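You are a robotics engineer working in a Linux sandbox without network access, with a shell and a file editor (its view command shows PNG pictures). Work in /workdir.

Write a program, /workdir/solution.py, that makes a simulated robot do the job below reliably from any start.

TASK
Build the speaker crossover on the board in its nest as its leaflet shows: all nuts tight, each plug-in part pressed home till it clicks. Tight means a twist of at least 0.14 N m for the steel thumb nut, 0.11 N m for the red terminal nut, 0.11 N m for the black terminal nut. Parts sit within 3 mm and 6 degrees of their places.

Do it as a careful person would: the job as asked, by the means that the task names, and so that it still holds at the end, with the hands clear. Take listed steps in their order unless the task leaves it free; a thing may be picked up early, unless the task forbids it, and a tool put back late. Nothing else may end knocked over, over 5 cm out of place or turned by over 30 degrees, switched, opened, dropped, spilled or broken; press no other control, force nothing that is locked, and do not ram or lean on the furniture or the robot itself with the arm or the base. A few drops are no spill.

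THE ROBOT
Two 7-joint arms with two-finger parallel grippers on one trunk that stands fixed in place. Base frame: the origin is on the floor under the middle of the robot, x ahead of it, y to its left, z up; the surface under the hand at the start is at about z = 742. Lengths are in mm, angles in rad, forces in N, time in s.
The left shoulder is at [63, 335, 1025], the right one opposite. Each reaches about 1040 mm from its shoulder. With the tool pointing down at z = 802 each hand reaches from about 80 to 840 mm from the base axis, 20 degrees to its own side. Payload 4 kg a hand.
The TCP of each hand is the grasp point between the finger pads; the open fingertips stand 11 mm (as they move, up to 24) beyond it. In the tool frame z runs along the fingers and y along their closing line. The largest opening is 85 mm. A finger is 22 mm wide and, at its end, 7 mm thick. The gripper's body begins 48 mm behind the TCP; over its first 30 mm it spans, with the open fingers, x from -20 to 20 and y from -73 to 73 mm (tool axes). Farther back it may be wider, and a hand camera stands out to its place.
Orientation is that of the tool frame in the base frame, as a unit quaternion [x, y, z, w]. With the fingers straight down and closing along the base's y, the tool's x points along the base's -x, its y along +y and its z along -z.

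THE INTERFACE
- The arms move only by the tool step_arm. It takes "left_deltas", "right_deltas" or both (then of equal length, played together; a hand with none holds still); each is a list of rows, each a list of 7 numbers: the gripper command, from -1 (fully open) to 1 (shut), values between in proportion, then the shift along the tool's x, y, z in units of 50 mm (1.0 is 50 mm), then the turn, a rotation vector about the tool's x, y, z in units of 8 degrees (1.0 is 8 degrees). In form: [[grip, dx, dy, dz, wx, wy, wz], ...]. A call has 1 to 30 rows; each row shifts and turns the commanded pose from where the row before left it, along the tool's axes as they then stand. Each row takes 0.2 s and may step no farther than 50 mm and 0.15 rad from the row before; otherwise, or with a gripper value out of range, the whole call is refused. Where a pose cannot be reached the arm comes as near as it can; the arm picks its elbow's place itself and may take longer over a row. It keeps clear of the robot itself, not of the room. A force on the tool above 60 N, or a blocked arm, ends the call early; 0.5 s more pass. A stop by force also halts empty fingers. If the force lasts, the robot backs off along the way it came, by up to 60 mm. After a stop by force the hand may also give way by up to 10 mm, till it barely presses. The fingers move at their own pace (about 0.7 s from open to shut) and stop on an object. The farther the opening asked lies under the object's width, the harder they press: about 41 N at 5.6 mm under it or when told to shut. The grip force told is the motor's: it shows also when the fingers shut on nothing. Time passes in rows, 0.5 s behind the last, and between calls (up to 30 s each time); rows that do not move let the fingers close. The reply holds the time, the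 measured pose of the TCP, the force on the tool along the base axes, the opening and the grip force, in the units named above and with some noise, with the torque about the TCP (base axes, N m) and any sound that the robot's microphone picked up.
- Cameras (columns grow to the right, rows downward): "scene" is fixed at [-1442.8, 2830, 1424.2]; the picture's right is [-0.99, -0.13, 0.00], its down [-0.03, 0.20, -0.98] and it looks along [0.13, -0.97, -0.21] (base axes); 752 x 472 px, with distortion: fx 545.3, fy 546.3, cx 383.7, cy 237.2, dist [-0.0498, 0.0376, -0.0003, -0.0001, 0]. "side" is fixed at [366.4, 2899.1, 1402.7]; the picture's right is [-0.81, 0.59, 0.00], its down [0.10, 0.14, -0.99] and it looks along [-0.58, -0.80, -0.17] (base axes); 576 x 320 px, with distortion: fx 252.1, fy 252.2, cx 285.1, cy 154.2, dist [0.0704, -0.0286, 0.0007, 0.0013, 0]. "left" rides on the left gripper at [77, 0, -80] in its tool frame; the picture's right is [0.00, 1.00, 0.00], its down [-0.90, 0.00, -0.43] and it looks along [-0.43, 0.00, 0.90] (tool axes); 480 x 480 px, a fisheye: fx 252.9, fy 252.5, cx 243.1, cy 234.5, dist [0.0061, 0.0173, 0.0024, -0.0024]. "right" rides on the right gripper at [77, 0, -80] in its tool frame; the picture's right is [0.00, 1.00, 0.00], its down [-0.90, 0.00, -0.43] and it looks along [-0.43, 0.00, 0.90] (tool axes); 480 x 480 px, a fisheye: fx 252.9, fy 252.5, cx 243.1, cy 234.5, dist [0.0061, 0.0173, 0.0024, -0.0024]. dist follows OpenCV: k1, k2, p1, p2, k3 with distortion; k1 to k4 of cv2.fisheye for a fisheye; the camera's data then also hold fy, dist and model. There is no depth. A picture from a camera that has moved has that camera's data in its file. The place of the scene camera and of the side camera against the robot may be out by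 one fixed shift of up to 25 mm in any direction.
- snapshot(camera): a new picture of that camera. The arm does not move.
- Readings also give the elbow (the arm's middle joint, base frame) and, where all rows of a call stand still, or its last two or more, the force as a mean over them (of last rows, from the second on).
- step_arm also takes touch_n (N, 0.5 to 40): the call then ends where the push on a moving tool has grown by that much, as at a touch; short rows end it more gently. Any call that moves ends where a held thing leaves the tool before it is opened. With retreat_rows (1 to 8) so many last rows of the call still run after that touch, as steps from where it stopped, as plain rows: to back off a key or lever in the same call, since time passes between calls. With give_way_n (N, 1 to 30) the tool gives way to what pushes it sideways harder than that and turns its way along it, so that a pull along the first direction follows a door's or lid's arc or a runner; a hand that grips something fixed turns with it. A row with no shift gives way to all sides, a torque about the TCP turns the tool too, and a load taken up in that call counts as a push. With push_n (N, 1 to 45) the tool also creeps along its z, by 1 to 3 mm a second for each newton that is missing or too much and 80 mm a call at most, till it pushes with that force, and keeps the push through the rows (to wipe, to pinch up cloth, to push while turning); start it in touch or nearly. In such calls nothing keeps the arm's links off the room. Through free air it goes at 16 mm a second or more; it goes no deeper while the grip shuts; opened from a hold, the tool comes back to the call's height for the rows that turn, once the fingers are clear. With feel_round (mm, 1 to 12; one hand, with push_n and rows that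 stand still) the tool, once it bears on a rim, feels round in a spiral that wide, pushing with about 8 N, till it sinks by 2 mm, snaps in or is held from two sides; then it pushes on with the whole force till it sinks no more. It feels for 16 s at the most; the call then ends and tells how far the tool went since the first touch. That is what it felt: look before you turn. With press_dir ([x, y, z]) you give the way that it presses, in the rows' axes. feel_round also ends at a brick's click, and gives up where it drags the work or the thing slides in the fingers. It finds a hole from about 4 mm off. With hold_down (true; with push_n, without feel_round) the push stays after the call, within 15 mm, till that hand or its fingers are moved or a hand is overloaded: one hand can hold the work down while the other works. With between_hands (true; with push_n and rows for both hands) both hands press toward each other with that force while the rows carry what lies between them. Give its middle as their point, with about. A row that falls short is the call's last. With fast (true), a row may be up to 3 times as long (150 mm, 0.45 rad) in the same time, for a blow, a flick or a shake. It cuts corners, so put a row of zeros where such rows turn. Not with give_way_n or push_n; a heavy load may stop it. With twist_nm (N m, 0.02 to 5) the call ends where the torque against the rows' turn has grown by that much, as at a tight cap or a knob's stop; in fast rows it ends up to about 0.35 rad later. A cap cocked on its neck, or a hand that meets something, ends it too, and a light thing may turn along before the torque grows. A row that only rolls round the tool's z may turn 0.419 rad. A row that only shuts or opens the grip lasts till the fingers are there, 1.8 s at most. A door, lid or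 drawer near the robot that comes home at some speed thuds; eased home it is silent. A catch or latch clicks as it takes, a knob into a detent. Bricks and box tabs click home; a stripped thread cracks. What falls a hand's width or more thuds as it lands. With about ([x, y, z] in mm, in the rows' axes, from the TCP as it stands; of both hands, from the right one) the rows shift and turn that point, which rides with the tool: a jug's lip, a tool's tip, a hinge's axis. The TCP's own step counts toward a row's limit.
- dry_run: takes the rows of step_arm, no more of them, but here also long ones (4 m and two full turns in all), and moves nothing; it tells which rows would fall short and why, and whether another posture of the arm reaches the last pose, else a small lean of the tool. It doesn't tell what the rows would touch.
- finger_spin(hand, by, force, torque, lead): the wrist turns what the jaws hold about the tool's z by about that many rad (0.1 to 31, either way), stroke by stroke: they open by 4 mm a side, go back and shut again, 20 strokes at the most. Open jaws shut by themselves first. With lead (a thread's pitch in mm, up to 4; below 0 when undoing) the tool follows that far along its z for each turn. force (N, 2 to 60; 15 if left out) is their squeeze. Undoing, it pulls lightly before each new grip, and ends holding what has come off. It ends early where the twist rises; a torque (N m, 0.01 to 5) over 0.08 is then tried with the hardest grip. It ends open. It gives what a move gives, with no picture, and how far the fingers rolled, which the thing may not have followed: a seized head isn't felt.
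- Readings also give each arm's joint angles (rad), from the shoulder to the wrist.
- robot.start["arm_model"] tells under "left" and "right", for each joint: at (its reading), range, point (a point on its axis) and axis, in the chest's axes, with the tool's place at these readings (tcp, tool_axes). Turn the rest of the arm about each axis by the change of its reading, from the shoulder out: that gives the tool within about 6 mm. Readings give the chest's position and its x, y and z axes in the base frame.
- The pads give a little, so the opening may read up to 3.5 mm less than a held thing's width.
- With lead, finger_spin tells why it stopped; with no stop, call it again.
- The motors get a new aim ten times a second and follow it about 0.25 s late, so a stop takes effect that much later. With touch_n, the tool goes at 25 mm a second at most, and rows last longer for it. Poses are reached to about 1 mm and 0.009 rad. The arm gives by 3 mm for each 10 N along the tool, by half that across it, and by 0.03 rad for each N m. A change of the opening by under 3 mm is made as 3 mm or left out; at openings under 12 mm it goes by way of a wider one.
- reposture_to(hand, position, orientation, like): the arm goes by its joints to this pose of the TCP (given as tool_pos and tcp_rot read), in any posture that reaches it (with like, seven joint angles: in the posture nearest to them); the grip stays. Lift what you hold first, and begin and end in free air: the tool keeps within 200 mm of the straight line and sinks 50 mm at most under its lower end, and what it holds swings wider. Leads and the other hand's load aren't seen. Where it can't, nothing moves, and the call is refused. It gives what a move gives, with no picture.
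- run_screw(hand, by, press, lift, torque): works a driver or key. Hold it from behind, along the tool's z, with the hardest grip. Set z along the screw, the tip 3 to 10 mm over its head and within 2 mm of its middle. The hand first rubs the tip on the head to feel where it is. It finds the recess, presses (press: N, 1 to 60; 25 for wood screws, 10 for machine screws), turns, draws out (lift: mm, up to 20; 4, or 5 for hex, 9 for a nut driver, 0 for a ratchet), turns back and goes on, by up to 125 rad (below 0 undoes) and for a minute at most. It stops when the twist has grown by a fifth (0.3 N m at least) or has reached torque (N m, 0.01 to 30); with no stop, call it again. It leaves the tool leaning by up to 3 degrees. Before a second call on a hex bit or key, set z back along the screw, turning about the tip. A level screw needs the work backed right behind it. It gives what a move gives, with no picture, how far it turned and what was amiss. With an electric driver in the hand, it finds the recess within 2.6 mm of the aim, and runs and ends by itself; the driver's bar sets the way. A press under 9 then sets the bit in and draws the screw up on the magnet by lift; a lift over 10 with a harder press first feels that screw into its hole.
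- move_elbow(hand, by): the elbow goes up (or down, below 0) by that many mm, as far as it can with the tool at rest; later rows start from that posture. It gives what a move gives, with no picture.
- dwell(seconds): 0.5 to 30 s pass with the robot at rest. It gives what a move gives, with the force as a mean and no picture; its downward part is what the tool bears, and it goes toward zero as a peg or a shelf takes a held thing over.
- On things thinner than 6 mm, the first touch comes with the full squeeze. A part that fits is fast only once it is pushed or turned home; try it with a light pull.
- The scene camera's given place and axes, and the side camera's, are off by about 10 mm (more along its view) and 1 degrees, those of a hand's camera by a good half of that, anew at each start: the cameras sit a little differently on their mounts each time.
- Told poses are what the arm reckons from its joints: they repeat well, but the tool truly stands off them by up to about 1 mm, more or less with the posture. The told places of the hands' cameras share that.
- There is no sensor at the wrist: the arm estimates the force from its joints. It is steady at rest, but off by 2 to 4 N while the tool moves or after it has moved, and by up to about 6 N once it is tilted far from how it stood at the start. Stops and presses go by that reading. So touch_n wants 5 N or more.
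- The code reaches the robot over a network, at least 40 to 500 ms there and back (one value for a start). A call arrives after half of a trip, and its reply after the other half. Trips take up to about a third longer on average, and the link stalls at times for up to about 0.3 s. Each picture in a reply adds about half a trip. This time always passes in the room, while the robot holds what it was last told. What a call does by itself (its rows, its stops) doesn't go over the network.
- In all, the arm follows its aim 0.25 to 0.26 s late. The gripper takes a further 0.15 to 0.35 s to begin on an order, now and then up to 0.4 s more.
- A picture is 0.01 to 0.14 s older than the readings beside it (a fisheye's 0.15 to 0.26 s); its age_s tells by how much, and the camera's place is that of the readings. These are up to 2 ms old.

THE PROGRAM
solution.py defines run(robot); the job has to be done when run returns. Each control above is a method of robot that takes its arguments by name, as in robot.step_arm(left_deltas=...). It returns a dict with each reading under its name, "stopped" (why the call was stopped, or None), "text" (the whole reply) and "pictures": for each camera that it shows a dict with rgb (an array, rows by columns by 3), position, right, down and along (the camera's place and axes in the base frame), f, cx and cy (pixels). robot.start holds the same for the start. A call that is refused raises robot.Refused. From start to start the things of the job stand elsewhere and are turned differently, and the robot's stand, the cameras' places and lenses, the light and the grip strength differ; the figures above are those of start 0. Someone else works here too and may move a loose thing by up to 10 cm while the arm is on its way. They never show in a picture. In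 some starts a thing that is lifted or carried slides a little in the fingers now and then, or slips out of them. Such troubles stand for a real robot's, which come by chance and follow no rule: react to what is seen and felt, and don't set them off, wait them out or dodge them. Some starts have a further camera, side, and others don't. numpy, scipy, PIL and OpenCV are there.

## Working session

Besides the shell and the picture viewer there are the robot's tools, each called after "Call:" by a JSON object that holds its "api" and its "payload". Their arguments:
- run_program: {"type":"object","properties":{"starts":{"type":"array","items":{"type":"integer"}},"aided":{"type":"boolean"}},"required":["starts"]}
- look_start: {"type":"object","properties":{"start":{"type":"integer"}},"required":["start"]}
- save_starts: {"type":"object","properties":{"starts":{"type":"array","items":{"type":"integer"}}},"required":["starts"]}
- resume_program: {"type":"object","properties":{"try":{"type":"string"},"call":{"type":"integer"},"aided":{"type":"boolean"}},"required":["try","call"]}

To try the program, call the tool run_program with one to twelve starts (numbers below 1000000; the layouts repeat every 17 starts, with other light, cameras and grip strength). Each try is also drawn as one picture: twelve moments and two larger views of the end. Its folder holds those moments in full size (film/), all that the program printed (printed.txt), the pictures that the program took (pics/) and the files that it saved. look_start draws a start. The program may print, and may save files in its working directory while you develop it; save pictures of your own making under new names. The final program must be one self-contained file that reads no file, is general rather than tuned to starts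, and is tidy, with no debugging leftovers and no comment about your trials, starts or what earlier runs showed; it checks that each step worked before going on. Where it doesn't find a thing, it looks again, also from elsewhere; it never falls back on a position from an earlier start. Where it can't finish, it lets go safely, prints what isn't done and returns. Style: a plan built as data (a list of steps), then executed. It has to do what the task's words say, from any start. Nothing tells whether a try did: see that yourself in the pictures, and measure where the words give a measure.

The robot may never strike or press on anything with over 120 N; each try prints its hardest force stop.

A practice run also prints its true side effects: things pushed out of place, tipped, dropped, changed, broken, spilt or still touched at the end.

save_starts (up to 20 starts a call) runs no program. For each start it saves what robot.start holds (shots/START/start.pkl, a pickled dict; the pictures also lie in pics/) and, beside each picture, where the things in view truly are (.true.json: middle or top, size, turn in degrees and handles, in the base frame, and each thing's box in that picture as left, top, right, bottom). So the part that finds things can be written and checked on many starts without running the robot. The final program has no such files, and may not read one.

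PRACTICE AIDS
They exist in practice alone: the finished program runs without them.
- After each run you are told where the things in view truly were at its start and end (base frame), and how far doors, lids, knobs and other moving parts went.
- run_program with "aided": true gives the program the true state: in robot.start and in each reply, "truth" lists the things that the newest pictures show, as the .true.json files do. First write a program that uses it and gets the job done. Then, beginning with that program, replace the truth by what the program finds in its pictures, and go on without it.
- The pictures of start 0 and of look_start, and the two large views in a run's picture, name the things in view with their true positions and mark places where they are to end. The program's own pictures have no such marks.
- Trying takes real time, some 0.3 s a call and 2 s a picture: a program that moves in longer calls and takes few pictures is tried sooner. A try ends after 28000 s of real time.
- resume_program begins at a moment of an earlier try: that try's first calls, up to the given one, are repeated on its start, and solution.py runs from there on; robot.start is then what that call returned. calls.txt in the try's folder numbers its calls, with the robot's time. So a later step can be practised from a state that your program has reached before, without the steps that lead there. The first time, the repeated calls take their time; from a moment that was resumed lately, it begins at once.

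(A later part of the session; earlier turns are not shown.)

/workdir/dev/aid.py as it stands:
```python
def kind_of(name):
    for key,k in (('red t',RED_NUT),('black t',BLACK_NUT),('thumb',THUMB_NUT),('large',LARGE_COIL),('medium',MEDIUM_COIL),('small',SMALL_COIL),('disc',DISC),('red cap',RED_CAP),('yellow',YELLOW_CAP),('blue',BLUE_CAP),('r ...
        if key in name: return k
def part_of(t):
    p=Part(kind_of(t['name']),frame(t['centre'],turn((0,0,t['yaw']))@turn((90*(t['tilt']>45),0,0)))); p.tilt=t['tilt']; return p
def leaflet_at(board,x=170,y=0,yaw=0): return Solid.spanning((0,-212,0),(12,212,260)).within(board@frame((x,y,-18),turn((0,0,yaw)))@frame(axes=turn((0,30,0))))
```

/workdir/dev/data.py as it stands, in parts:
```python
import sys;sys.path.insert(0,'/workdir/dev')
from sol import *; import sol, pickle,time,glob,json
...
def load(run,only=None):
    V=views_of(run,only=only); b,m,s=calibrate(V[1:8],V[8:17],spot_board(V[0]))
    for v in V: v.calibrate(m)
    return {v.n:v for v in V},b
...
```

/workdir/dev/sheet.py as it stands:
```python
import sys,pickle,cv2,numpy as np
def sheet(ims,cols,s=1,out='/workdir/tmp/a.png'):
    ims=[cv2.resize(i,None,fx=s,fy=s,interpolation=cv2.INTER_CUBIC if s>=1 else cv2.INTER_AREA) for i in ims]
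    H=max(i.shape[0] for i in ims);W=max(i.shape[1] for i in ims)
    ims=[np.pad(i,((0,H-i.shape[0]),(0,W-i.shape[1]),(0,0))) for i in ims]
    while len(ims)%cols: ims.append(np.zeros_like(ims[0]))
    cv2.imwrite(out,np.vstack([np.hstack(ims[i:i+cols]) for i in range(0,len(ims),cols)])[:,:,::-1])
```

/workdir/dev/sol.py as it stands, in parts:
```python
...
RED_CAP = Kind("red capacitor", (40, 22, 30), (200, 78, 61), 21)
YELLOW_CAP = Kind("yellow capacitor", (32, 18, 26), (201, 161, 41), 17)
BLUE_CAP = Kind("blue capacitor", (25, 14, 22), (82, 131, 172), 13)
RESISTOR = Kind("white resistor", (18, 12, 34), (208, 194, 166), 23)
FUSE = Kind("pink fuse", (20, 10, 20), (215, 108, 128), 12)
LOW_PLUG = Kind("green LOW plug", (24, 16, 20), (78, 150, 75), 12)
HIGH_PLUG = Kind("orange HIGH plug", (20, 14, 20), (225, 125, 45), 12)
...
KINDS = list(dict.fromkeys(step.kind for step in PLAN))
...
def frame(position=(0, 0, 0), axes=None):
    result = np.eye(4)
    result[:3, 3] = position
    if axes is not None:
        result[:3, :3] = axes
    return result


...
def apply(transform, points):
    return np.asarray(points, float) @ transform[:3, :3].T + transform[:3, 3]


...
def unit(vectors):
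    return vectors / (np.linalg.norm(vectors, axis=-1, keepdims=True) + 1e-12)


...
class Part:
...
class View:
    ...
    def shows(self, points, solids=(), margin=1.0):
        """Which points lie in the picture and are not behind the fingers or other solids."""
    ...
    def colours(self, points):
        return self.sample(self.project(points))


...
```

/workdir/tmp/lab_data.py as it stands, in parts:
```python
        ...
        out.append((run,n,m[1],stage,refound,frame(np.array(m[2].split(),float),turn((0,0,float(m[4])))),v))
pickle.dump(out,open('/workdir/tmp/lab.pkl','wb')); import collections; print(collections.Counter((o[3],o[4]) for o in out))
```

View /workdir/tmp/a.png

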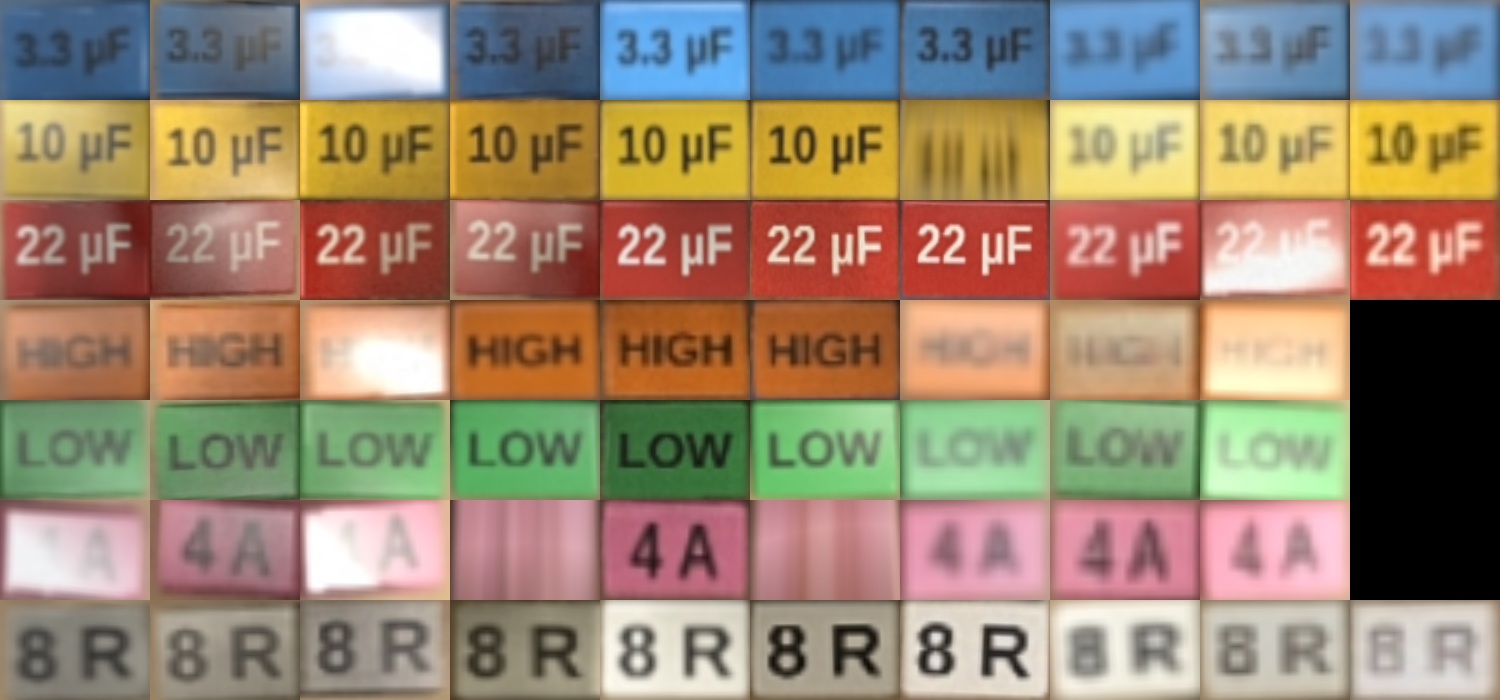

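```bash
cd /workdir; cat > tmp/lab_t.py <<'E'
import sys;sys.path.insert(0,'/workdir/dev')
from data import *
import collections
print(cv2.__version__)
K={k.name:k for k in KINDS}; D=pickle.load(open('/workdir/tmp/lab.pkl','rb'))
LAB={RED_CAP:'22 uF',YELLOW_CAP:'10 uF',BLUE_CAP:'3.3 uF',RESISTOR:'8 R',FUSE:'4 A',LOW_PLUG:'LOW',HIGH_PLUG:'HIGH'}
def lettering(text,th,font):
    sheet=cv2.putText(np.zeros((120,480),np.uint8),text,(20,90),font,3,255,th)
    x,y,w,h=cv2.boundingRect(sheet); return sheet[y:y+h,x:x+w].astype(np.float32)
def backwards(v,part,th=9,font=0,blur=0.8):
    k=part.kind; u,w=np.meshgrid(np.linspace(-0.95,0.95,60),np.linspace(0.85,-0.85,32))
    pts=apply(part.frame,np.stack([u,w,1+0*u],-1)*k.half)
    if unit(v.eye-pts[16,30])@part.frame[:3,2]<0.35 or not v.shows(pts).all(): return 0,0
    ink=np.log(v.colours(pts).sum(-1)+20)*(1 if k is RED_CAP else -1); ink=ink-cv2.GaussianBlur(ink,(0,0),5)
    L=lettering(LAB[k],th,font); T=[cv2.GaussianBlur(np.pad(cv2.resize(L,s,interpolation=cv2.INTER_AREA),2),(0,0),blur) for s in itertools.product(range(36,54,2),range(10,22,2))]
    f,b=[max(cv2.matchTemplate(np.ascontiguousarray(im),t,cv2.TM_CCOEFF_NORMED).max() for t in T) for im in (ink,ink[::-1,::-1])]
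    return b-f,max(b,f)
for d in D: d[6].rgb=d[6].rgb.astype(np.float32)
for th,font in ((7,0),(10,0),(13,0),(9,2)):
    R=collections.defaultdict(list)
    for run,n,nm,st,rf,fr,v in D:
        if not rf: R[nm,st].append(backwards(v,Part(K[nm],fr),th,font))
    print('th',th,font)
    for nm in dict.fromkeys(k[0] for k in R):
        print('  ',nm[:12].ljust(12),*[f"{st}: mean {np.mean(a[:,0]):.2f} max {a[:,0].max():.2f} ncc {np.median(a[:,1]):.2f} |" for st in('close','put','hover') for a in [np.array(R[nm,st])]])
E
timeout 560 python3 tmp/lab_t.py
```

```text
4.12.0
th 7 0
   blue capacit close: mean -0.26 max -0.01 ncc 0.74 | put: mean -0.29 max 0.00 ncc 0.75 | hover: mean -0.31 max -0.06 ncc 0.75 |
   yellow capac close: mean -0.26 max 0.00 ncc 0.69 | put: mean -0.23 max 0.00 ncc 0.70 | hover: mean -0.29 max -0.23 ncc 0.69 |
   red capacito close: mean -0.42 max -0.35 ncc 0.77 | put: mean -0.35 max 0.00 ncc 0.76 | hover: mean -0.36 max -0.14 ncc 0.73 |
   orange HIGH  close: mean -0.14 max 0.23 ncc 0.82 | put: mean -0.17 max 0.23 ncc 0.88 | hover: mean -0.06 max 0.07 ncc 0.65 |
   green LOW pl close: mean -0.41 max -0.35 ncc 0.82 | put: mean -0.41 max 0.00 ncc 0.87 | hover: mean -0.37 max -0.33 ncc 0.79 |
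   pink fuse    close: mean -0.14 max -0.09 ncc 0.72 | put: mean -0.09 max 0.00 ncc 0.66 | hover: mean -0.18 max -0.09 ncc 0.75 |
   white resist close: mean -0.12 max -0.08 ncc 0.69 | put: mean -0.09 max 0.00 ncc 0.67 | hover: mean -0.11 max -0.03 ncc 0.70 |
th 10 0
   blue capacit close: mean -0.26 max -0.01 ncc 0.75 | put: mean -0.29 max 0.00 ncc 0.76 | hover: mean -0.32 max -0.06 ncc 0.76 |
   yellow capac close: mean -0.26 max 0.00 ncc 0.70 | put: mean -0.24 max 0.00 ncc 0.71 | hover: mean -0.29 max -0.23 ncc 0.71 |
   red capacito close: mean -0.42 max -0.34 ncc 0.78 | put: mean -0.35 max 0.00 ncc 0.77 | hover: mean -0.36 max -0.13 ncc 0.75 |
   orange HIGH  close: mean -0.14 max 0.23 ncc 0.83 | put: mean -0.17 max 0.23 ncc 0.88 | hover: mean -0.06 max 0.09 ncc 0.68 |
   green LOW pl close: mean -0.39 max -0.34 ncc 0.83 | put: mean -0.39 max 0.00 ncc 0.86 | hover: mean -0.37 max -0.32 ncc 0.81 |
   pink fuse    close: mean -0.15 max -0.11 ncc 0.74 | put: mean -0.10 max 0.00 ncc 0.69 | hover: mean -0.20 max -0.10 ncc 0.78 |
   white resist close: mean -0.13 max -0.10 ncc 0.71 | put: mean -0.10 max 0.00 ncc 0.69 | hover: mean -0.11 max -0.02 ncc 0.73 |
th 13 0
   blue capacit close: mean -0.26 max 0.01 ncc 0.76 | put: mean -0.29 max 0.00 ncc 0.76 | hover: mean -0.32 max -0.07 ncc 0.78 |
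   yellow capac close: mean -0.25 max -0.01 ncc 0.69 | put: mean -0.23 max 0.00 ncc 0.70 | hover: mean -0.28 max -0.23 ncc 0.72 |
   red capacito close: mean -0.38 max -0.33 ncc 0.76 | put: mean -0.33 max 0.00 ncc 0.75 | hover: mean -0.35 max -0.11 ncc 0.77 |
   orange HIGH  close: mean -0.13 max 0.21 ncc 0.83 | put: mean -0.15 max 0.20 ncc 0.85 | hover: mean -0.07 max 0.08 ncc 0.74 |
   green LOW pl close: mean -0.37 max -0.31 ncc 0.82 | put: mean -0.35 max 0.00 ncc 0.83 | hover: mean -0.37 max -0.33 ncc 0.84 |
   pink fuse    close: mean -0.16 max -0.12 ncc 0.78 | put: mean -0.10 max 0.00 ncc 0.74 | hover: mean -0.21 max -0.12 ncc 0.83 |
   white resist close: mean -0.13 max -0.10 ncc 0.72 | put: mean -0.11 max 0.00 ncc 0.69 | hover: mean -0.12 max -0.03 ncc 0.76 |
th 9 2
   blue capacit close: mean -0.25 max -0.00 ncc 0.74 | put: mean -0.29 max 0.00 ncc 0.75 | hover: mean -0.31 max -0.10 ncc 0.78 |
   yellow capac close: mean -0.25 max -0.01 ncc 0.71 | put: mean -0.23 max 0.00 ncc 0.71 | hover: mean -0.27 max -0.23 ncc 0.71 |
   red capacito close: mean -0.38 max -0.34 ncc 0.75 | put: mean -0.33 max 0.00 ncc 0.75 | hover: mean -0.36 max -0.11 ncc 0.76 |
   orange HIGH  close: mean -0.13 max 0.21 ncc 0.83 | put: mean -0.14 max 0.20 ncc 0.88 | hover: mean -0.07 max 0.10 ncc 0.67 |
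   green LOW pl close: mean -0.39 max -0.32 ncc 0.83 | put: mean -0.38 max 0.00 ncc 0.84 | hover: mean -0.38 max -0.33 ncc 0.84 |
   pink fuse    close: mean -0.15 max -0.12 ncc 0.76 | put: mean -0.10 max 0.00 ncc 0.71 | hover: mean -0.21 max -0.13 ncc 0.82 |
   white resist close: mean -0.09 max -0.04 ncc 0.63 | put: mean -0.06 max 0.00 ncc 0.59 | hover: mean -0.07 max -0.02 ncc 0.67 |
```

```bash
cd /workdir; sed -i 's/^for th,font in .*/for th,font in ():/' tmp/lab_t.py; cat > tmp/lab_t2.py <<'E'
exec(open('/workdir/tmp/lab_t.py').read())
G=[];cur=None
for d in D:
    run,n,nm,st,rf,fr,v=d; e=backwards(v,Part(K[nm],fr),10,0)
    if cur is None or cur[0]!=(run,nm) or n-cur[1]>14: cur=[(run,nm),n,rf,[],[]]; G.append(cur)
    cur[1]=n; cur[3].append(e[0]); cur[4].append(d)
ims=[]
for g in G:
    s=sum(g[3])
    if (not g[2] and s>-0.15) or (g[2] and abs(s)<0.15):
        print(g[0],g[1],g[2],np.array(g[3]),[d[3] for d in g[4]])
        row=[]
        for run,n,nm,st,rf,fr,v in g[4][:4]:
            u,w=np.meshgrid(np.linspace(-1,1,120),np.linspace(1,-1,70)); row.append(u8(v.colours(apply(fr,np.stack([u,w,1+0*u],-1)*K[nm].half))))
        ims.append(np.hstack(row+[0*row[0]]*(4-len(row))))
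print(len(G),np.sort([sum(g[3]) for g in G if g[2]]))
cv2.imwrite('/workdir/tmp/a.png',np.vstack(ims)[:,:,::-1])
E
timeout 500 python3 tmp/lab_t2.py
```

```text
4.12.0
('012_start525', 'orange HIGH plug') 724 False [0.23 0.09 0.23] ['put', 'hover', 'close']
('012_start529', 'orange HIGH plug') 706 False [ 0.01 -0.03  0.01] ['put', 'hover', 'close']
('012_start532', 'orange HIGH plug') 771 False [0.02] ['hover']
('013_start538', 'blue capacitor') 897 True [-0.04  0.04] ['put', 'hover']
200 [-3.59 -1.31 -1.31 -1.23 -1.2  -1.16 -1.16 -1.14 -1.03 -0.95 -0.93 -0.89 -0.88 -0.87 -0.83 -0.82 -0.79 -0.77 -0.75 -0.73 -0.62 -0.62 -0.6  -0.58 -0.57 -0.53 -0.46 -0.43
 -0.43 -0.42 -0.41 -0.4  -0.39 -0.38 -0.37 -0.25 -0.22 -0.    0.24  0.33  0.33  0.35  0.35  0.36  0.36  0.39  0.43  0.46  0.53  0.57  0.58  0.61  0.65  0.69  0.71  0.71
  0.79  0.82  0.83  0.86  0.87  0.9   0.91  0.93  0.94  0.96  0.96  1.14  1.24  1.27]
```

View /workdir/tmp/a.png

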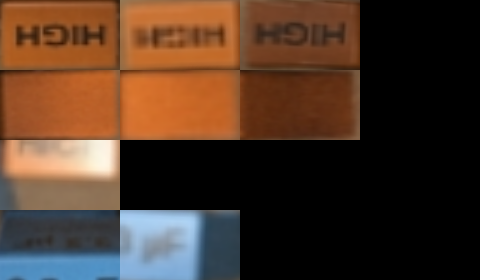

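```bash
cd /workdir; ls; wc -l src/*
```

```text
__pycache__
dev
pics
runs
shots
solution.py
src
start0
tmp
  308 src/10_head.py
  236 src/20_view.py
  224 src/30_parts.py
  100 src/35_stray.py
  218 src/50_arm.py
  401 src/55_bench.py
  411 src/70_job.py
 1898 total
```

```bash
cd /workdir; cat src/70_job.py; cat tmp/lab_t.py
```

```text
# ------------------------------------------------------------------ doing the job

# Where the hand goes to look for the board: the TCP in the base frame.
LOOKOUTS = [(560, -450, 980), (480, -300, 1020), (480, -600, 1020), (620, -450, 1050)]
# Pictures to take: the point looked at in the board's frame, the hand's yaw and tilt, and the point in the tool's frame.
BOARD_TOUR = [((0, 0, 0), yaw, tilt, (40, 0, 115)) for yaw, tilt in
              ((0, -25), (90, 20), (90, -20), (270, 20), (270, -20), (180, 20), (180, -5))]
BENCH_TOUR = [((x, y, 0), 180, 8, (40, 0, 185))
              for x, ys in ((160, (270, -20, -290)), (-30, (-290, -20, 270)), (-200, (270, -20, -290))) for y in ys]
BENCH_CORNERS = np.array([(-375, -463), (400, 420)])
# A part that has found its stud or socket sinks by itself to less than this above its seat.
CAUGHT = {"slide": 2.5, "screw": 8.0, "plug": 3.5}
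# A part that was felt to go home must also be seen less than this above its seat.
HOME = {"slide": 2.0, "screw": 2.0, "plug": 3.5}
# Shares of a part's outline that lie on edges of a picture.
CLEARLY_SEEN, BARELY_SEEN = 0.58, 0.35
TWIST_TO_SPARE = 0.07
ATTEMPTS = 8


class Lost(Trouble):
    """A loose part is not where it was seen."""


class Builder:
    """Carries out the steps of the plan and checks each of them."""

    def __init__(self, robot):
        self.arm = Arm(robot)
        self.bench = None
        self.planner = None
        self.hold = None
        self.clue = None        # where a missing part was last
        self.inspected = None   # the part that was last made out from all sides

    # ---- getting about

    def must(self, worked):
        """Gives up the attempt if a move was stopped or the held part is gone."""
        if self.hold and self.arm.opening < self.hold.width - 4:
            kind, self.hold, self.clue = self.hold.kind, None, self.arm.tool[:3, 3]
            raise Trouble(f"the {kind.name} slipped out")
        if not worked:
            raise Trouble(f"the arm did not get there ({self.arm.stopped})")

    def rise(self):
        """Takes the hand straight up to where it is clear of the parts."""
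        hover = self.bench.hover_over(self.arm.tool)
        if self.arm.height_over(hover) < -2:
            self.must(self.arm.slide(hover, 15))

    def travel(self, joints):
        for stop in self.planner.route(self.arm.joints, joints, self.arm.opening, self.bench.obstacles()):
            self.must(self.arm.swing(stop))

    def carry(self, visit, height):
        """Brings the held part to that height over a visit's frame, on a way from which it can't fall far."""
        for stop in self.planner.carrying(self.arm.joints, visit, height, self.hold):
            self.sabotage()  #dev
            self.must(self.arm.swing(stop))

    # ---- looking

    def tour(self, stops):
        """Takes a picture at each stop that the hand can get to."""
        self.arm.jaws(FULL_OPENING)
        views = []
        for point, yaw, tilt, spot in stops:
            if visit := self.planner.vantage(apply(self.bench.board, point), yaw, tilt, spot):
                self.travel(visit.joints)
                views.append(self.arm.look())
        return views

    def survey(self, lookout):
        """Finds the board from a lookout, then measures it and what lies round it; tells whether that worked."""
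        if self.planner:
            self.travel(self.arm.chain.home)
        self.must(self.arm.slide(frame(lookout, hand_axes(0, -10)), 40))
        if (board := spot_board(self.arm.look())) is None:
            return False
        self.bench = bench = Bench(board)
        self.planner = Planner(self.arm.chain, bench)
        close, wide = self.tour(BOARD_TOUR), self.tour(BENCH_TOUR)
        board, mount_error, support = calibrate(close, wide, board)
        note('board', board[:3, 3], heading(board[:, 0]), support)  #dev
        if support < 0.6:
            return False
        bench.board, self.arm.mount_error = board, mount_error
        bench.leaflet = find_leaflet(wide, board)
        bench.loose = find_parts(wide, bench.unaccounted(), bench, *BENCH_CORNERS, any_stance=False)
        for part in self.bench.loose: note('found', part)  #dev
        return True

    def get_ready(self):
        self.arm.park_other_arm()
        if not any(map(self.survey, LOOKOUTS)):
            raise Trouble("the board is not to be seen")

    def inspect(self, kind, place):
        """Looks at a place from all sides; the part of that kind that lies there, or None."""
        point = apply(inverse(self.bench.board), place)
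        self.bench.suspects = [Solid(frame(place), np.linalg.norm(kind.half) + np.array([10, 10, 8]), round=True)]
        try:
            views = self.tour([(point, yaw, -15, (-5, 0, 50)) for yaw in (45, 135, 225, 315)] + [(point, 180, 12, (40, 0, 60))])
        finally:
            self.bench.suspects = []
        if len(views) < 3:
            return None
        part, merit = fit_anywhere(views, kind, place, self.bench)
        note('inspected', kind.name, place, part, merit, fit_anywhere.stats, truth=part, bench=self.bench)  #dev
        return (self.bench.settled(part) or part) if merit > 0.5 else None

    def search(self, step):
        """Looks for a step's part: round the place where it was last, then all over the bench from two sides."""
        bench, kind, tours = self.bench, step.kind, []
        if self.clue is not None:
            middle = apply(inverse(bench.board), self.clue)[:2]
            point = (*np.clip(middle, (-220, -340), (170, 300)), 0)
            at_home = [bench.place_of(step, step.seat + 2)[:3, 3]] * bool(np.hypot(*middle - (step.x, step.y)) < 30)
            tours.append(([(point, yaw, -10, (25, 0, 130)) for yaw in (270, 180, 90, 0)],
                          np.clip([middle - 160, middle + 160], *BENCH_CORNERS), at_home))
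        tours += [([(point, yaw + side, tilt, spot) for point, yaw, tilt, spot in BENCH_TOUR], BENCH_CORNERS, [])
                  for side in (0, 90)]
        for stops, corners, hunches in tours:
            views = self.tour(stops)
            outlined = [part.frame[:3, 3] for part in find_parts(views, [kind], bench, *corners, any_stance=True)]
            for place in outlined + colour_spots(views, kind, bench, *corners)[:3] + hunches:
                note('search', kind.name, len(outlined), place, colour_spots.bulk[:4], np.array(corners).ravel(), bench=bench)  #dev
                if part := self.inspect(kind, place):
                    self.inspected = part
                    bench.loose.insert(0, part)
                    return part
        raise Trouble(f"the {kind.name} is not to be found")

    def see_again(self, part):
        """Updates a loose part's frame from a new picture; tells how well the picture bears it out."""
        view = self.arm.look()
        seen, support = fit_resting([view], part, self.bench, self.bench.screens(part)[1:], (7, 4, 2))
        note('see', seen, round(support, 2), six_between(part.frame, seen.frame), truth=seen)  #dev
        if support > CLEARLY_SEEN:
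            part.frame = seen.frame
        return support

    def see_board(self, view, step, screen):
        """The shift of the board round a step's place, as this picture shows it past the step's part."""
        board = self.bench.board
        outline = board_outline(view, board, [solid.grown(1) for solid in [*self.bench.things(), screen]], self.bench.done)
        outline = outline.only(np.hypot(*(outline.points[:, :2] - (step.x, step.y)).T) < 110)
        place = board @ frame((step.x, step.y, 0))

        def shift(six):
            return place @ nudge(six) @ inverse(place)

        change, support = fit_outlines([view], [outline], lambda view, six: inverse(view.camera) @ shift(six) @ board,
                                       (1, 1, 0.5, 0, 0, 0.3), (4, 2, 2))
        note('local', change, round(support, 2), len(outline.points))  #dev
        return shift(change * (support > 0.5))

    def see_hold(self, view):
        """Checks in a picture that the held part has not slid in the fingers."""
        hold = self.hold
        across = np.cross((0, 1, 0), unit((hold.frame - CAMERA_MOUNT)[:3, 3]))

        def seen(view, change):
            return inverse(view.camera) @ view.tool @ moved(hold.frame, np.r_[change[0] * across + (0, change[1], 0), 0, change[2], 0])

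        outline = part_outline(view, Part(hold.kind, view.tool @ hold.frame))
        (slide, aside, pitch), support = fit_outlines([view], [outline], seen, (3, 0.5, 3), (6, 3, 2))
        note('hold', slide, aside, pitch, support, truth=Part(hold.kind, view.tool @ hold.frame))  #dev
        if support < 0.4 or abs(slide) > 1.6 or abs(pitch) > 6:
            raise Trouble(f"the {hold.kind.name} has slid in the fingers")
        hold.frame[1, 3] = aside

    def see_mounted(self, view, step):
        """The height of a step's part over its seat; None if the picture doesn't show it at its place."""
        home = self.bench.place_of(step, step.seat)
        home = self.see_board(view, step, Part(step.kind, home).solid) @ home
        fits = [fit_part([view], Part(step.kind, lifted(home, height)), [NEST.within(self.bench.board)],
                         (0.4, 0.4, 2, 1, 1, 1), (3, 2)) for height in np.arange(0, CAUGHT[step.action] + 1, 3)]
        part, support = max(fits, key=lambda fit: fit[1])
        note('mounted', six_between(home, part.frame), support, colour_misfit([view], part, self.bench), truth=part)  #dev
        return part.frame[2, 3] - home[2, 3] if support > 0.45 else None

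    # ---- handling loose parts

    def take(self, part, move):
        """Grasps a part and lifts it; False if it is too far from where the move expects it."""
        arm, planned, sure = self.arm, part.frame, part is self.inspected
        arm.jaws(move.hold.opening)
        self.travel(move.take.joints)

        def grasp_now():
            twist = 0 if part.kind.round and abs(planned[2, 2]) > 0.9 else heading((part.frame @ inverse(planned))[:, 0])
            return frame(part.frame[:3, 3], turn((0, 0, twist))) @ frame(-planned[:3, 3]) @ move.take.tool

        if self.see_again(part) < CLEARLY_SEEN and not sure:
            raise Lost
        if abs(six_between(move.take.tool, grasp_now())).max() > 5:
            return False
        self.must(arm.slide(lifted(grasp_now(), 45), 20))
        if not arm.slide(lifted(grasp_now(), 7), 5, touch_n=12) or (self.see_again(part) < BARELY_SEEN and not sure):
            raise Lost
        arm.slide(grasp_now(), 2, touch_n=8)
        arm.jaws(0)
        if abs(arm.opening - move.hold.width + 0.3) > 1.3:
            arm.jaws(move.hold.opening)
            raise Lost
        self.hold = hold_after(part, arm.tool, move.hold.width, move.hold.opening)
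        self.bench.loose.remove(part)
        self.must(arm.slide(lifted(arm.tool, CARRY), 16))
        return True

    def release(self, opening):
        self.must(True)
        self.hold = None
        self.arm.jaws(opening)

    def put(self, visit, lying):
        """Sets the held part down so that it lies like this."""
        tool = frame(lying[:3, 3] - visit.tool[:3, :3] @ self.hold.frame[:3, 3], visit.tool[:3, :3])
        self.carry(visit, CARRY)
        height = self.arm.lower(tool)
        self.must(True)
        if height > 7:
            self.bench.blocked.append(lying[:3, 3])
            raise Trouble(f"something is in the way of the {self.hold.kind.name}")
        part = Part(self.hold.kind, lifted(self.arm.tool @ self.hold.frame, -height))
        self.release(self.hold.opening)
        self.bench.loose.insert(0, part)
        self.see_again(part)
        self.rise()

    def fetch(self, step):
        """Gets a step's part into the hand, upright; by way of a free spot if need be."""
        kind = step.kind
        for _ in range(12):
            if kind in self.bench.unaccounted():
                self.search(step)
            part = next(one for one in self.bench.loose if one.kind is kind)
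            if not (move := self.planner.next_move(part)):
                raise Trouble(f"the {kind.name} is out of reach")
            note('move', part, move.hold.width, move.take.joints, move.put and move.put.joints)  #dev
            try:
                if self.take(part, move):
                    if not move.put:
                        return
                    self.put(move.put, move.put.tool @ move.hold.frame)
            except Lost:
                note('lost')  #dev
                self.bench.loose.remove(part)
                self.clue = part.frame[:3, 3]
                self.rise()
        raise Trouble(f"the {kind.name} could not be taken")

    def free_hand(self):
        """Backs off, and sets down what the hand still holds."""
        self.rise()
        if self.hold:
            axes = Part(self.hold.kind, self.arm.tool @ self.hold.frame).levelled()
            if not (visit := self.planner.setting_down(self.hold, axes)):
                raise Trouble(f"there is no room to put the {self.hold.kind.name} down")
            self.put(visit, visit.tool @ self.hold.frame)

    # ---- mounting parts

    def reach_over(self, part, depth, opening):
        """The tool's frame, upright at its present yaw, with the fingertips so deep below a part's top."""
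        height = part.kind.half[2] - depth + fingertip(opening)
        return lifted(frame(part.frame[:3, 3], squared(self.arm.tool[:3, :3], UP)), height)

    def grip_on(self, part, height):
        """Brings the open jaws round a part that stands so high over its seat."""
        kind = part.kind
        self.must(self.arm.slide(lifted(self.reach_over(part, kind.grip_depth, kind.size[1]), height), 4, touch_n=10))

    def set_on(self, step, visit):
        """Brings the held part onto its stud or into its socket; returns it as it is to be, and its height over that."""
        arm, planned, above = self.arm, visit.tool @ self.hold.frame, step.entry - step.seat + 15
        arm.clicked = False
        self.carry(visit, above)
        for _ in range(2):
            self.must(arm.slide(lifted(visit.tool, above), 15))
            view = arm.look()
            self.see_hold(view)
            home = Part(step.kind, self.see_board(view, step, self.hold.solid.within(view.tool)) @ planned)
            tool = home.frame @ inverse(self.hold.frame)
            for height in (8, 4, 2):
                self.must(arm.slide(lifted(tool, step.entry - step.seat + height), 2, touch_n=10))
            note('lined up', six_between(tool, arm.tool))  #dev
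            if arm.lower(tool) > CAUGHT[step.action]:
                note('MISSED', six_between(tool, arm.tool))  #dev
                self.must(True)
                arm.press([10], feel_round=2.5)
            note('set on', six_between(tool, arm.tool))  #dev
            self.must(True)
            if arm.height_over(tool) < CAUGHT[step.action] and np.hypot(*six_between(tool, arm.tool)[:2]) < 4:
                return home, arm.height_over(tool)
        raise Trouble(f"the {step.kind.name} does not go on")

    def slide(self, step, home, height):
        """Pushes a coil or disc down its stud, if it has not gone down by itself."""
        if not self.hold:
            self.arm.jaws(0)
            self.arm.press([12])
        return True

    def screw(self, step, home, height):
        """Spins a nut down until, twice running, the twist rises to more than it has to be."""
        arm, tight = self.arm, 0
        for _ in range(8):
            self.release(step.kind.size[1] + LETTING_GO)
            self.grip_on(home, max(0, height))
            tight = tight + 1 if arm.spin(1 if tight else 16, step.twist + TWIST_TO_SPARE) else 0
            note('spun', arm.tool[:3, 3] - self.reach_over(home, step.kind.grip_depth, step.kind.size[1])[:3, 3], tight)  #dev
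            if tight == 2 or arm.opening < step.kind.size[1] - 4:
                break
            height -= THREAD_PITCH * arm.reply["fingers rolled"] / (2 * np.pi)
        return tight == 2

    def plug(self, step, home, height):
        """Presses a part home till it clicks: in the grip, or else harder with the shut fingers on its top."""
        arm = self.arm
        if self.hold:
            arm.press([18, 30])
        if arm.clicked and self.hold:
            return True
        self.release(step.kind.size[1] + LETTING_GO)
        top = self.reach_over(home, 0, 0)
        self.must(arm.slide(lifted(top, 12), 8))
        arm.jaws(0)
        arm.lower(top)
        note('on top', arm.height_over(top))  #dev
        arm.press([35, 45, 45])
        note('pressed', arm.clicked, arm.height_over(top))  #dev
        self.must(arm.slide(lifted(top, 8), 4))
        return arm.clicked

    def recover(self, step):
        """Searches for a step's part. If it is at its place, returns it as it is to be, and its height over that."""
        self.rise()
        part, place = self.search(step), self.bench.place_of(step, step.seat)
        shift = (part.frame - place)[:3, 3]
        if np.hypot(*shift[:2]) > 2.5 or shift[2] > CAUGHT[step.action] or part.turns_to_go or abs(part.frame[2, 2]) < 0.99:
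            return None, None
        note('AT HOME', shift)  #dev
        self.bench.loose.remove(part)
        return Part(step.kind, frame(place[:3, 3] + shift * (1, 1, 0), place[:3, :3])), shift[2]

    def do(self, step):
        """Carries out a step and checks it; after a mishap it takes the step up where it stands."""
        arm, kind, visit, height, self.clue = self.arm, step.kind, None, None, None
        for _ in range(ATTEMPTS):
            try:
                self.free_hand()
                if visit and height is None and kind in self.bench.unaccounted():
                    home, height = self.recover(step)
                if height is None:
                    self.fetch(step)
                    if not (visit := self.planner.mounting(step, self.hold)):
                        raise Trouble(f"there is no room for the hand at the {kind.name}'s place")
                    home, height = self.set_on(step, visit)
                else:
                    arm.jaws(kind.size[1] + LETTING_GO)
                    self.travel(visit.joints)
                    self.grip_on(home, max(0, height))
                felt_home = getattr(self, step.action)(step, home, height)
                self.release(kind.size[1] + LETTING_GO)
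                self.must(arm.slide(self.reach_over(home, -15, kind.size[1]), 8))
                height, self.clue = self.see_mounted(arm.look(), step), home.frame[:3, 3]
                if step.action == "plug" and not felt_home:
                    height = None
                if height is None:
                    home, height = self.recover(step)
                if felt_home and height is not None and height < HOME[step.action]:
                    self.bench.done.append(step)
                    return
                raise Trouble(f"the {kind.name} is not home")
            except Trouble as trouble:
                note('TROUBLE', trouble)  #dev
                reason = trouble
        raise reason

    def finish(self):
        """Leaves the hand empty and open, well over the bench."""
        if self.planner:
            self.free_hand()
            self.arm.jaws(FULL_OPENING)
            self.travel(self.planner.hub_for(self.arm.joints))

    def sabotage(self): pass  #dev


def run(robot):
    robot = record(robot)  #dev
    builder, to_do = Builder(robot), list(PLAN)
    try:
        builder.get_ready()
        while to_do:
            note('STEP', len(PLAN) - len(to_do), to_do[0].kind.name)  #dev
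            builder.do(to_do[0])
            to_do.pop(0)
    except (Trouble, robot.Refused) as trouble:
        print(f"Stopped: {trouble}")
    for _ in range(3):
        try:
            builder.finish()
            break
        except (Trouble, robot.Refused) as trouble:
            print(f"While letting go: {trouble}")
    print("Not done: " + ", ".join(f"{step.action} {step.kind.name}" for step in to_do) if to_do else "All parts are on.")
    robot.save()  #dev
import sys;sys.path.insert(0,'/workdir/dev')
from data import *
import collections
print(cv2.__version__)
K={k.name:k for k in KINDS}; D=pickle.load(open('/workdir/tmp/lab.pkl','rb'))
LAB={RED_CAP:'22 uF',YELLOW_CAP:'10 uF',BLUE_CAP:'3.3 uF',RESISTOR:'8 R',FUSE:'4 A',LOW_PLUG:'LOW',HIGH_PLUG:'HIGH'}
def lettering(text,th,font):
    sheet=cv2.putText(np.zeros((120,480),np.uint8),text,(20,90),font,3,255,th)
    x,y,w,h=cv2.boundingRect(sheet); return sheet[y:y+h,x:x+w].astype(np.float32)
def backwards(v,part,th=9,font=0,blur=0.8):
    k=part.kind; u,w=np.meshgrid(np.linspace(-0.95,0.95,60),np.linspace(0.85,-0.85,32))
    pts=apply(part.frame,np.stack([u,w,1+0*u],-1)*k.half)
    if unit(v.eye-pts[16,30])@part.frame[:3,2]<0.35 or not v.shows(pts).all(): return 0,0
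    ink=np.log(v.colours(pts).sum(-1)+20)*(1 if k is RED_CAP else -1); ink=ink-cv2.GaussianBlur(ink,(0,0),5)
    L=lettering(LAB[k],th,font); T=[cv2.GaussianBlur(np.pad(cv2.resize(L,s,interpolation=cv2.INTER_AREA),2),(0,0),blur) for s in itertools.product(range(36,54,2),range(10,22,2))]
    f,b=[max(cv2.matchTemplate(np.ascontiguousarray(im),t,cv2.TM_CCOEFF_NORMED).max() for t in T) for im in (ink,ink[::-1,::-1])]
    return b-f,max(b,f)
for d in D: d[6].rgb=d[6].rgb.astype(np.float32)
for th,font in ():
    R=collections.defaultdict(list)
    for run,n,nm,st,rf,fr,v in D:
        if not rf: R[nm,st].append(backwards(v,Part(K[nm],fr),th,font))
    print('th',th,font)
    for nm in dict.fromkeys(k[0] for k in R):
        print('  ',nm[:12].ljust(12),*[f"{st}: mean {np.mean(a[:,0]):.2f} max {a[:,0].max():.2f} ncc {np.median(a[:,1]):.2f} |" for st in('close','put','hover') for a in [np.array(R[nm,st])]])
```

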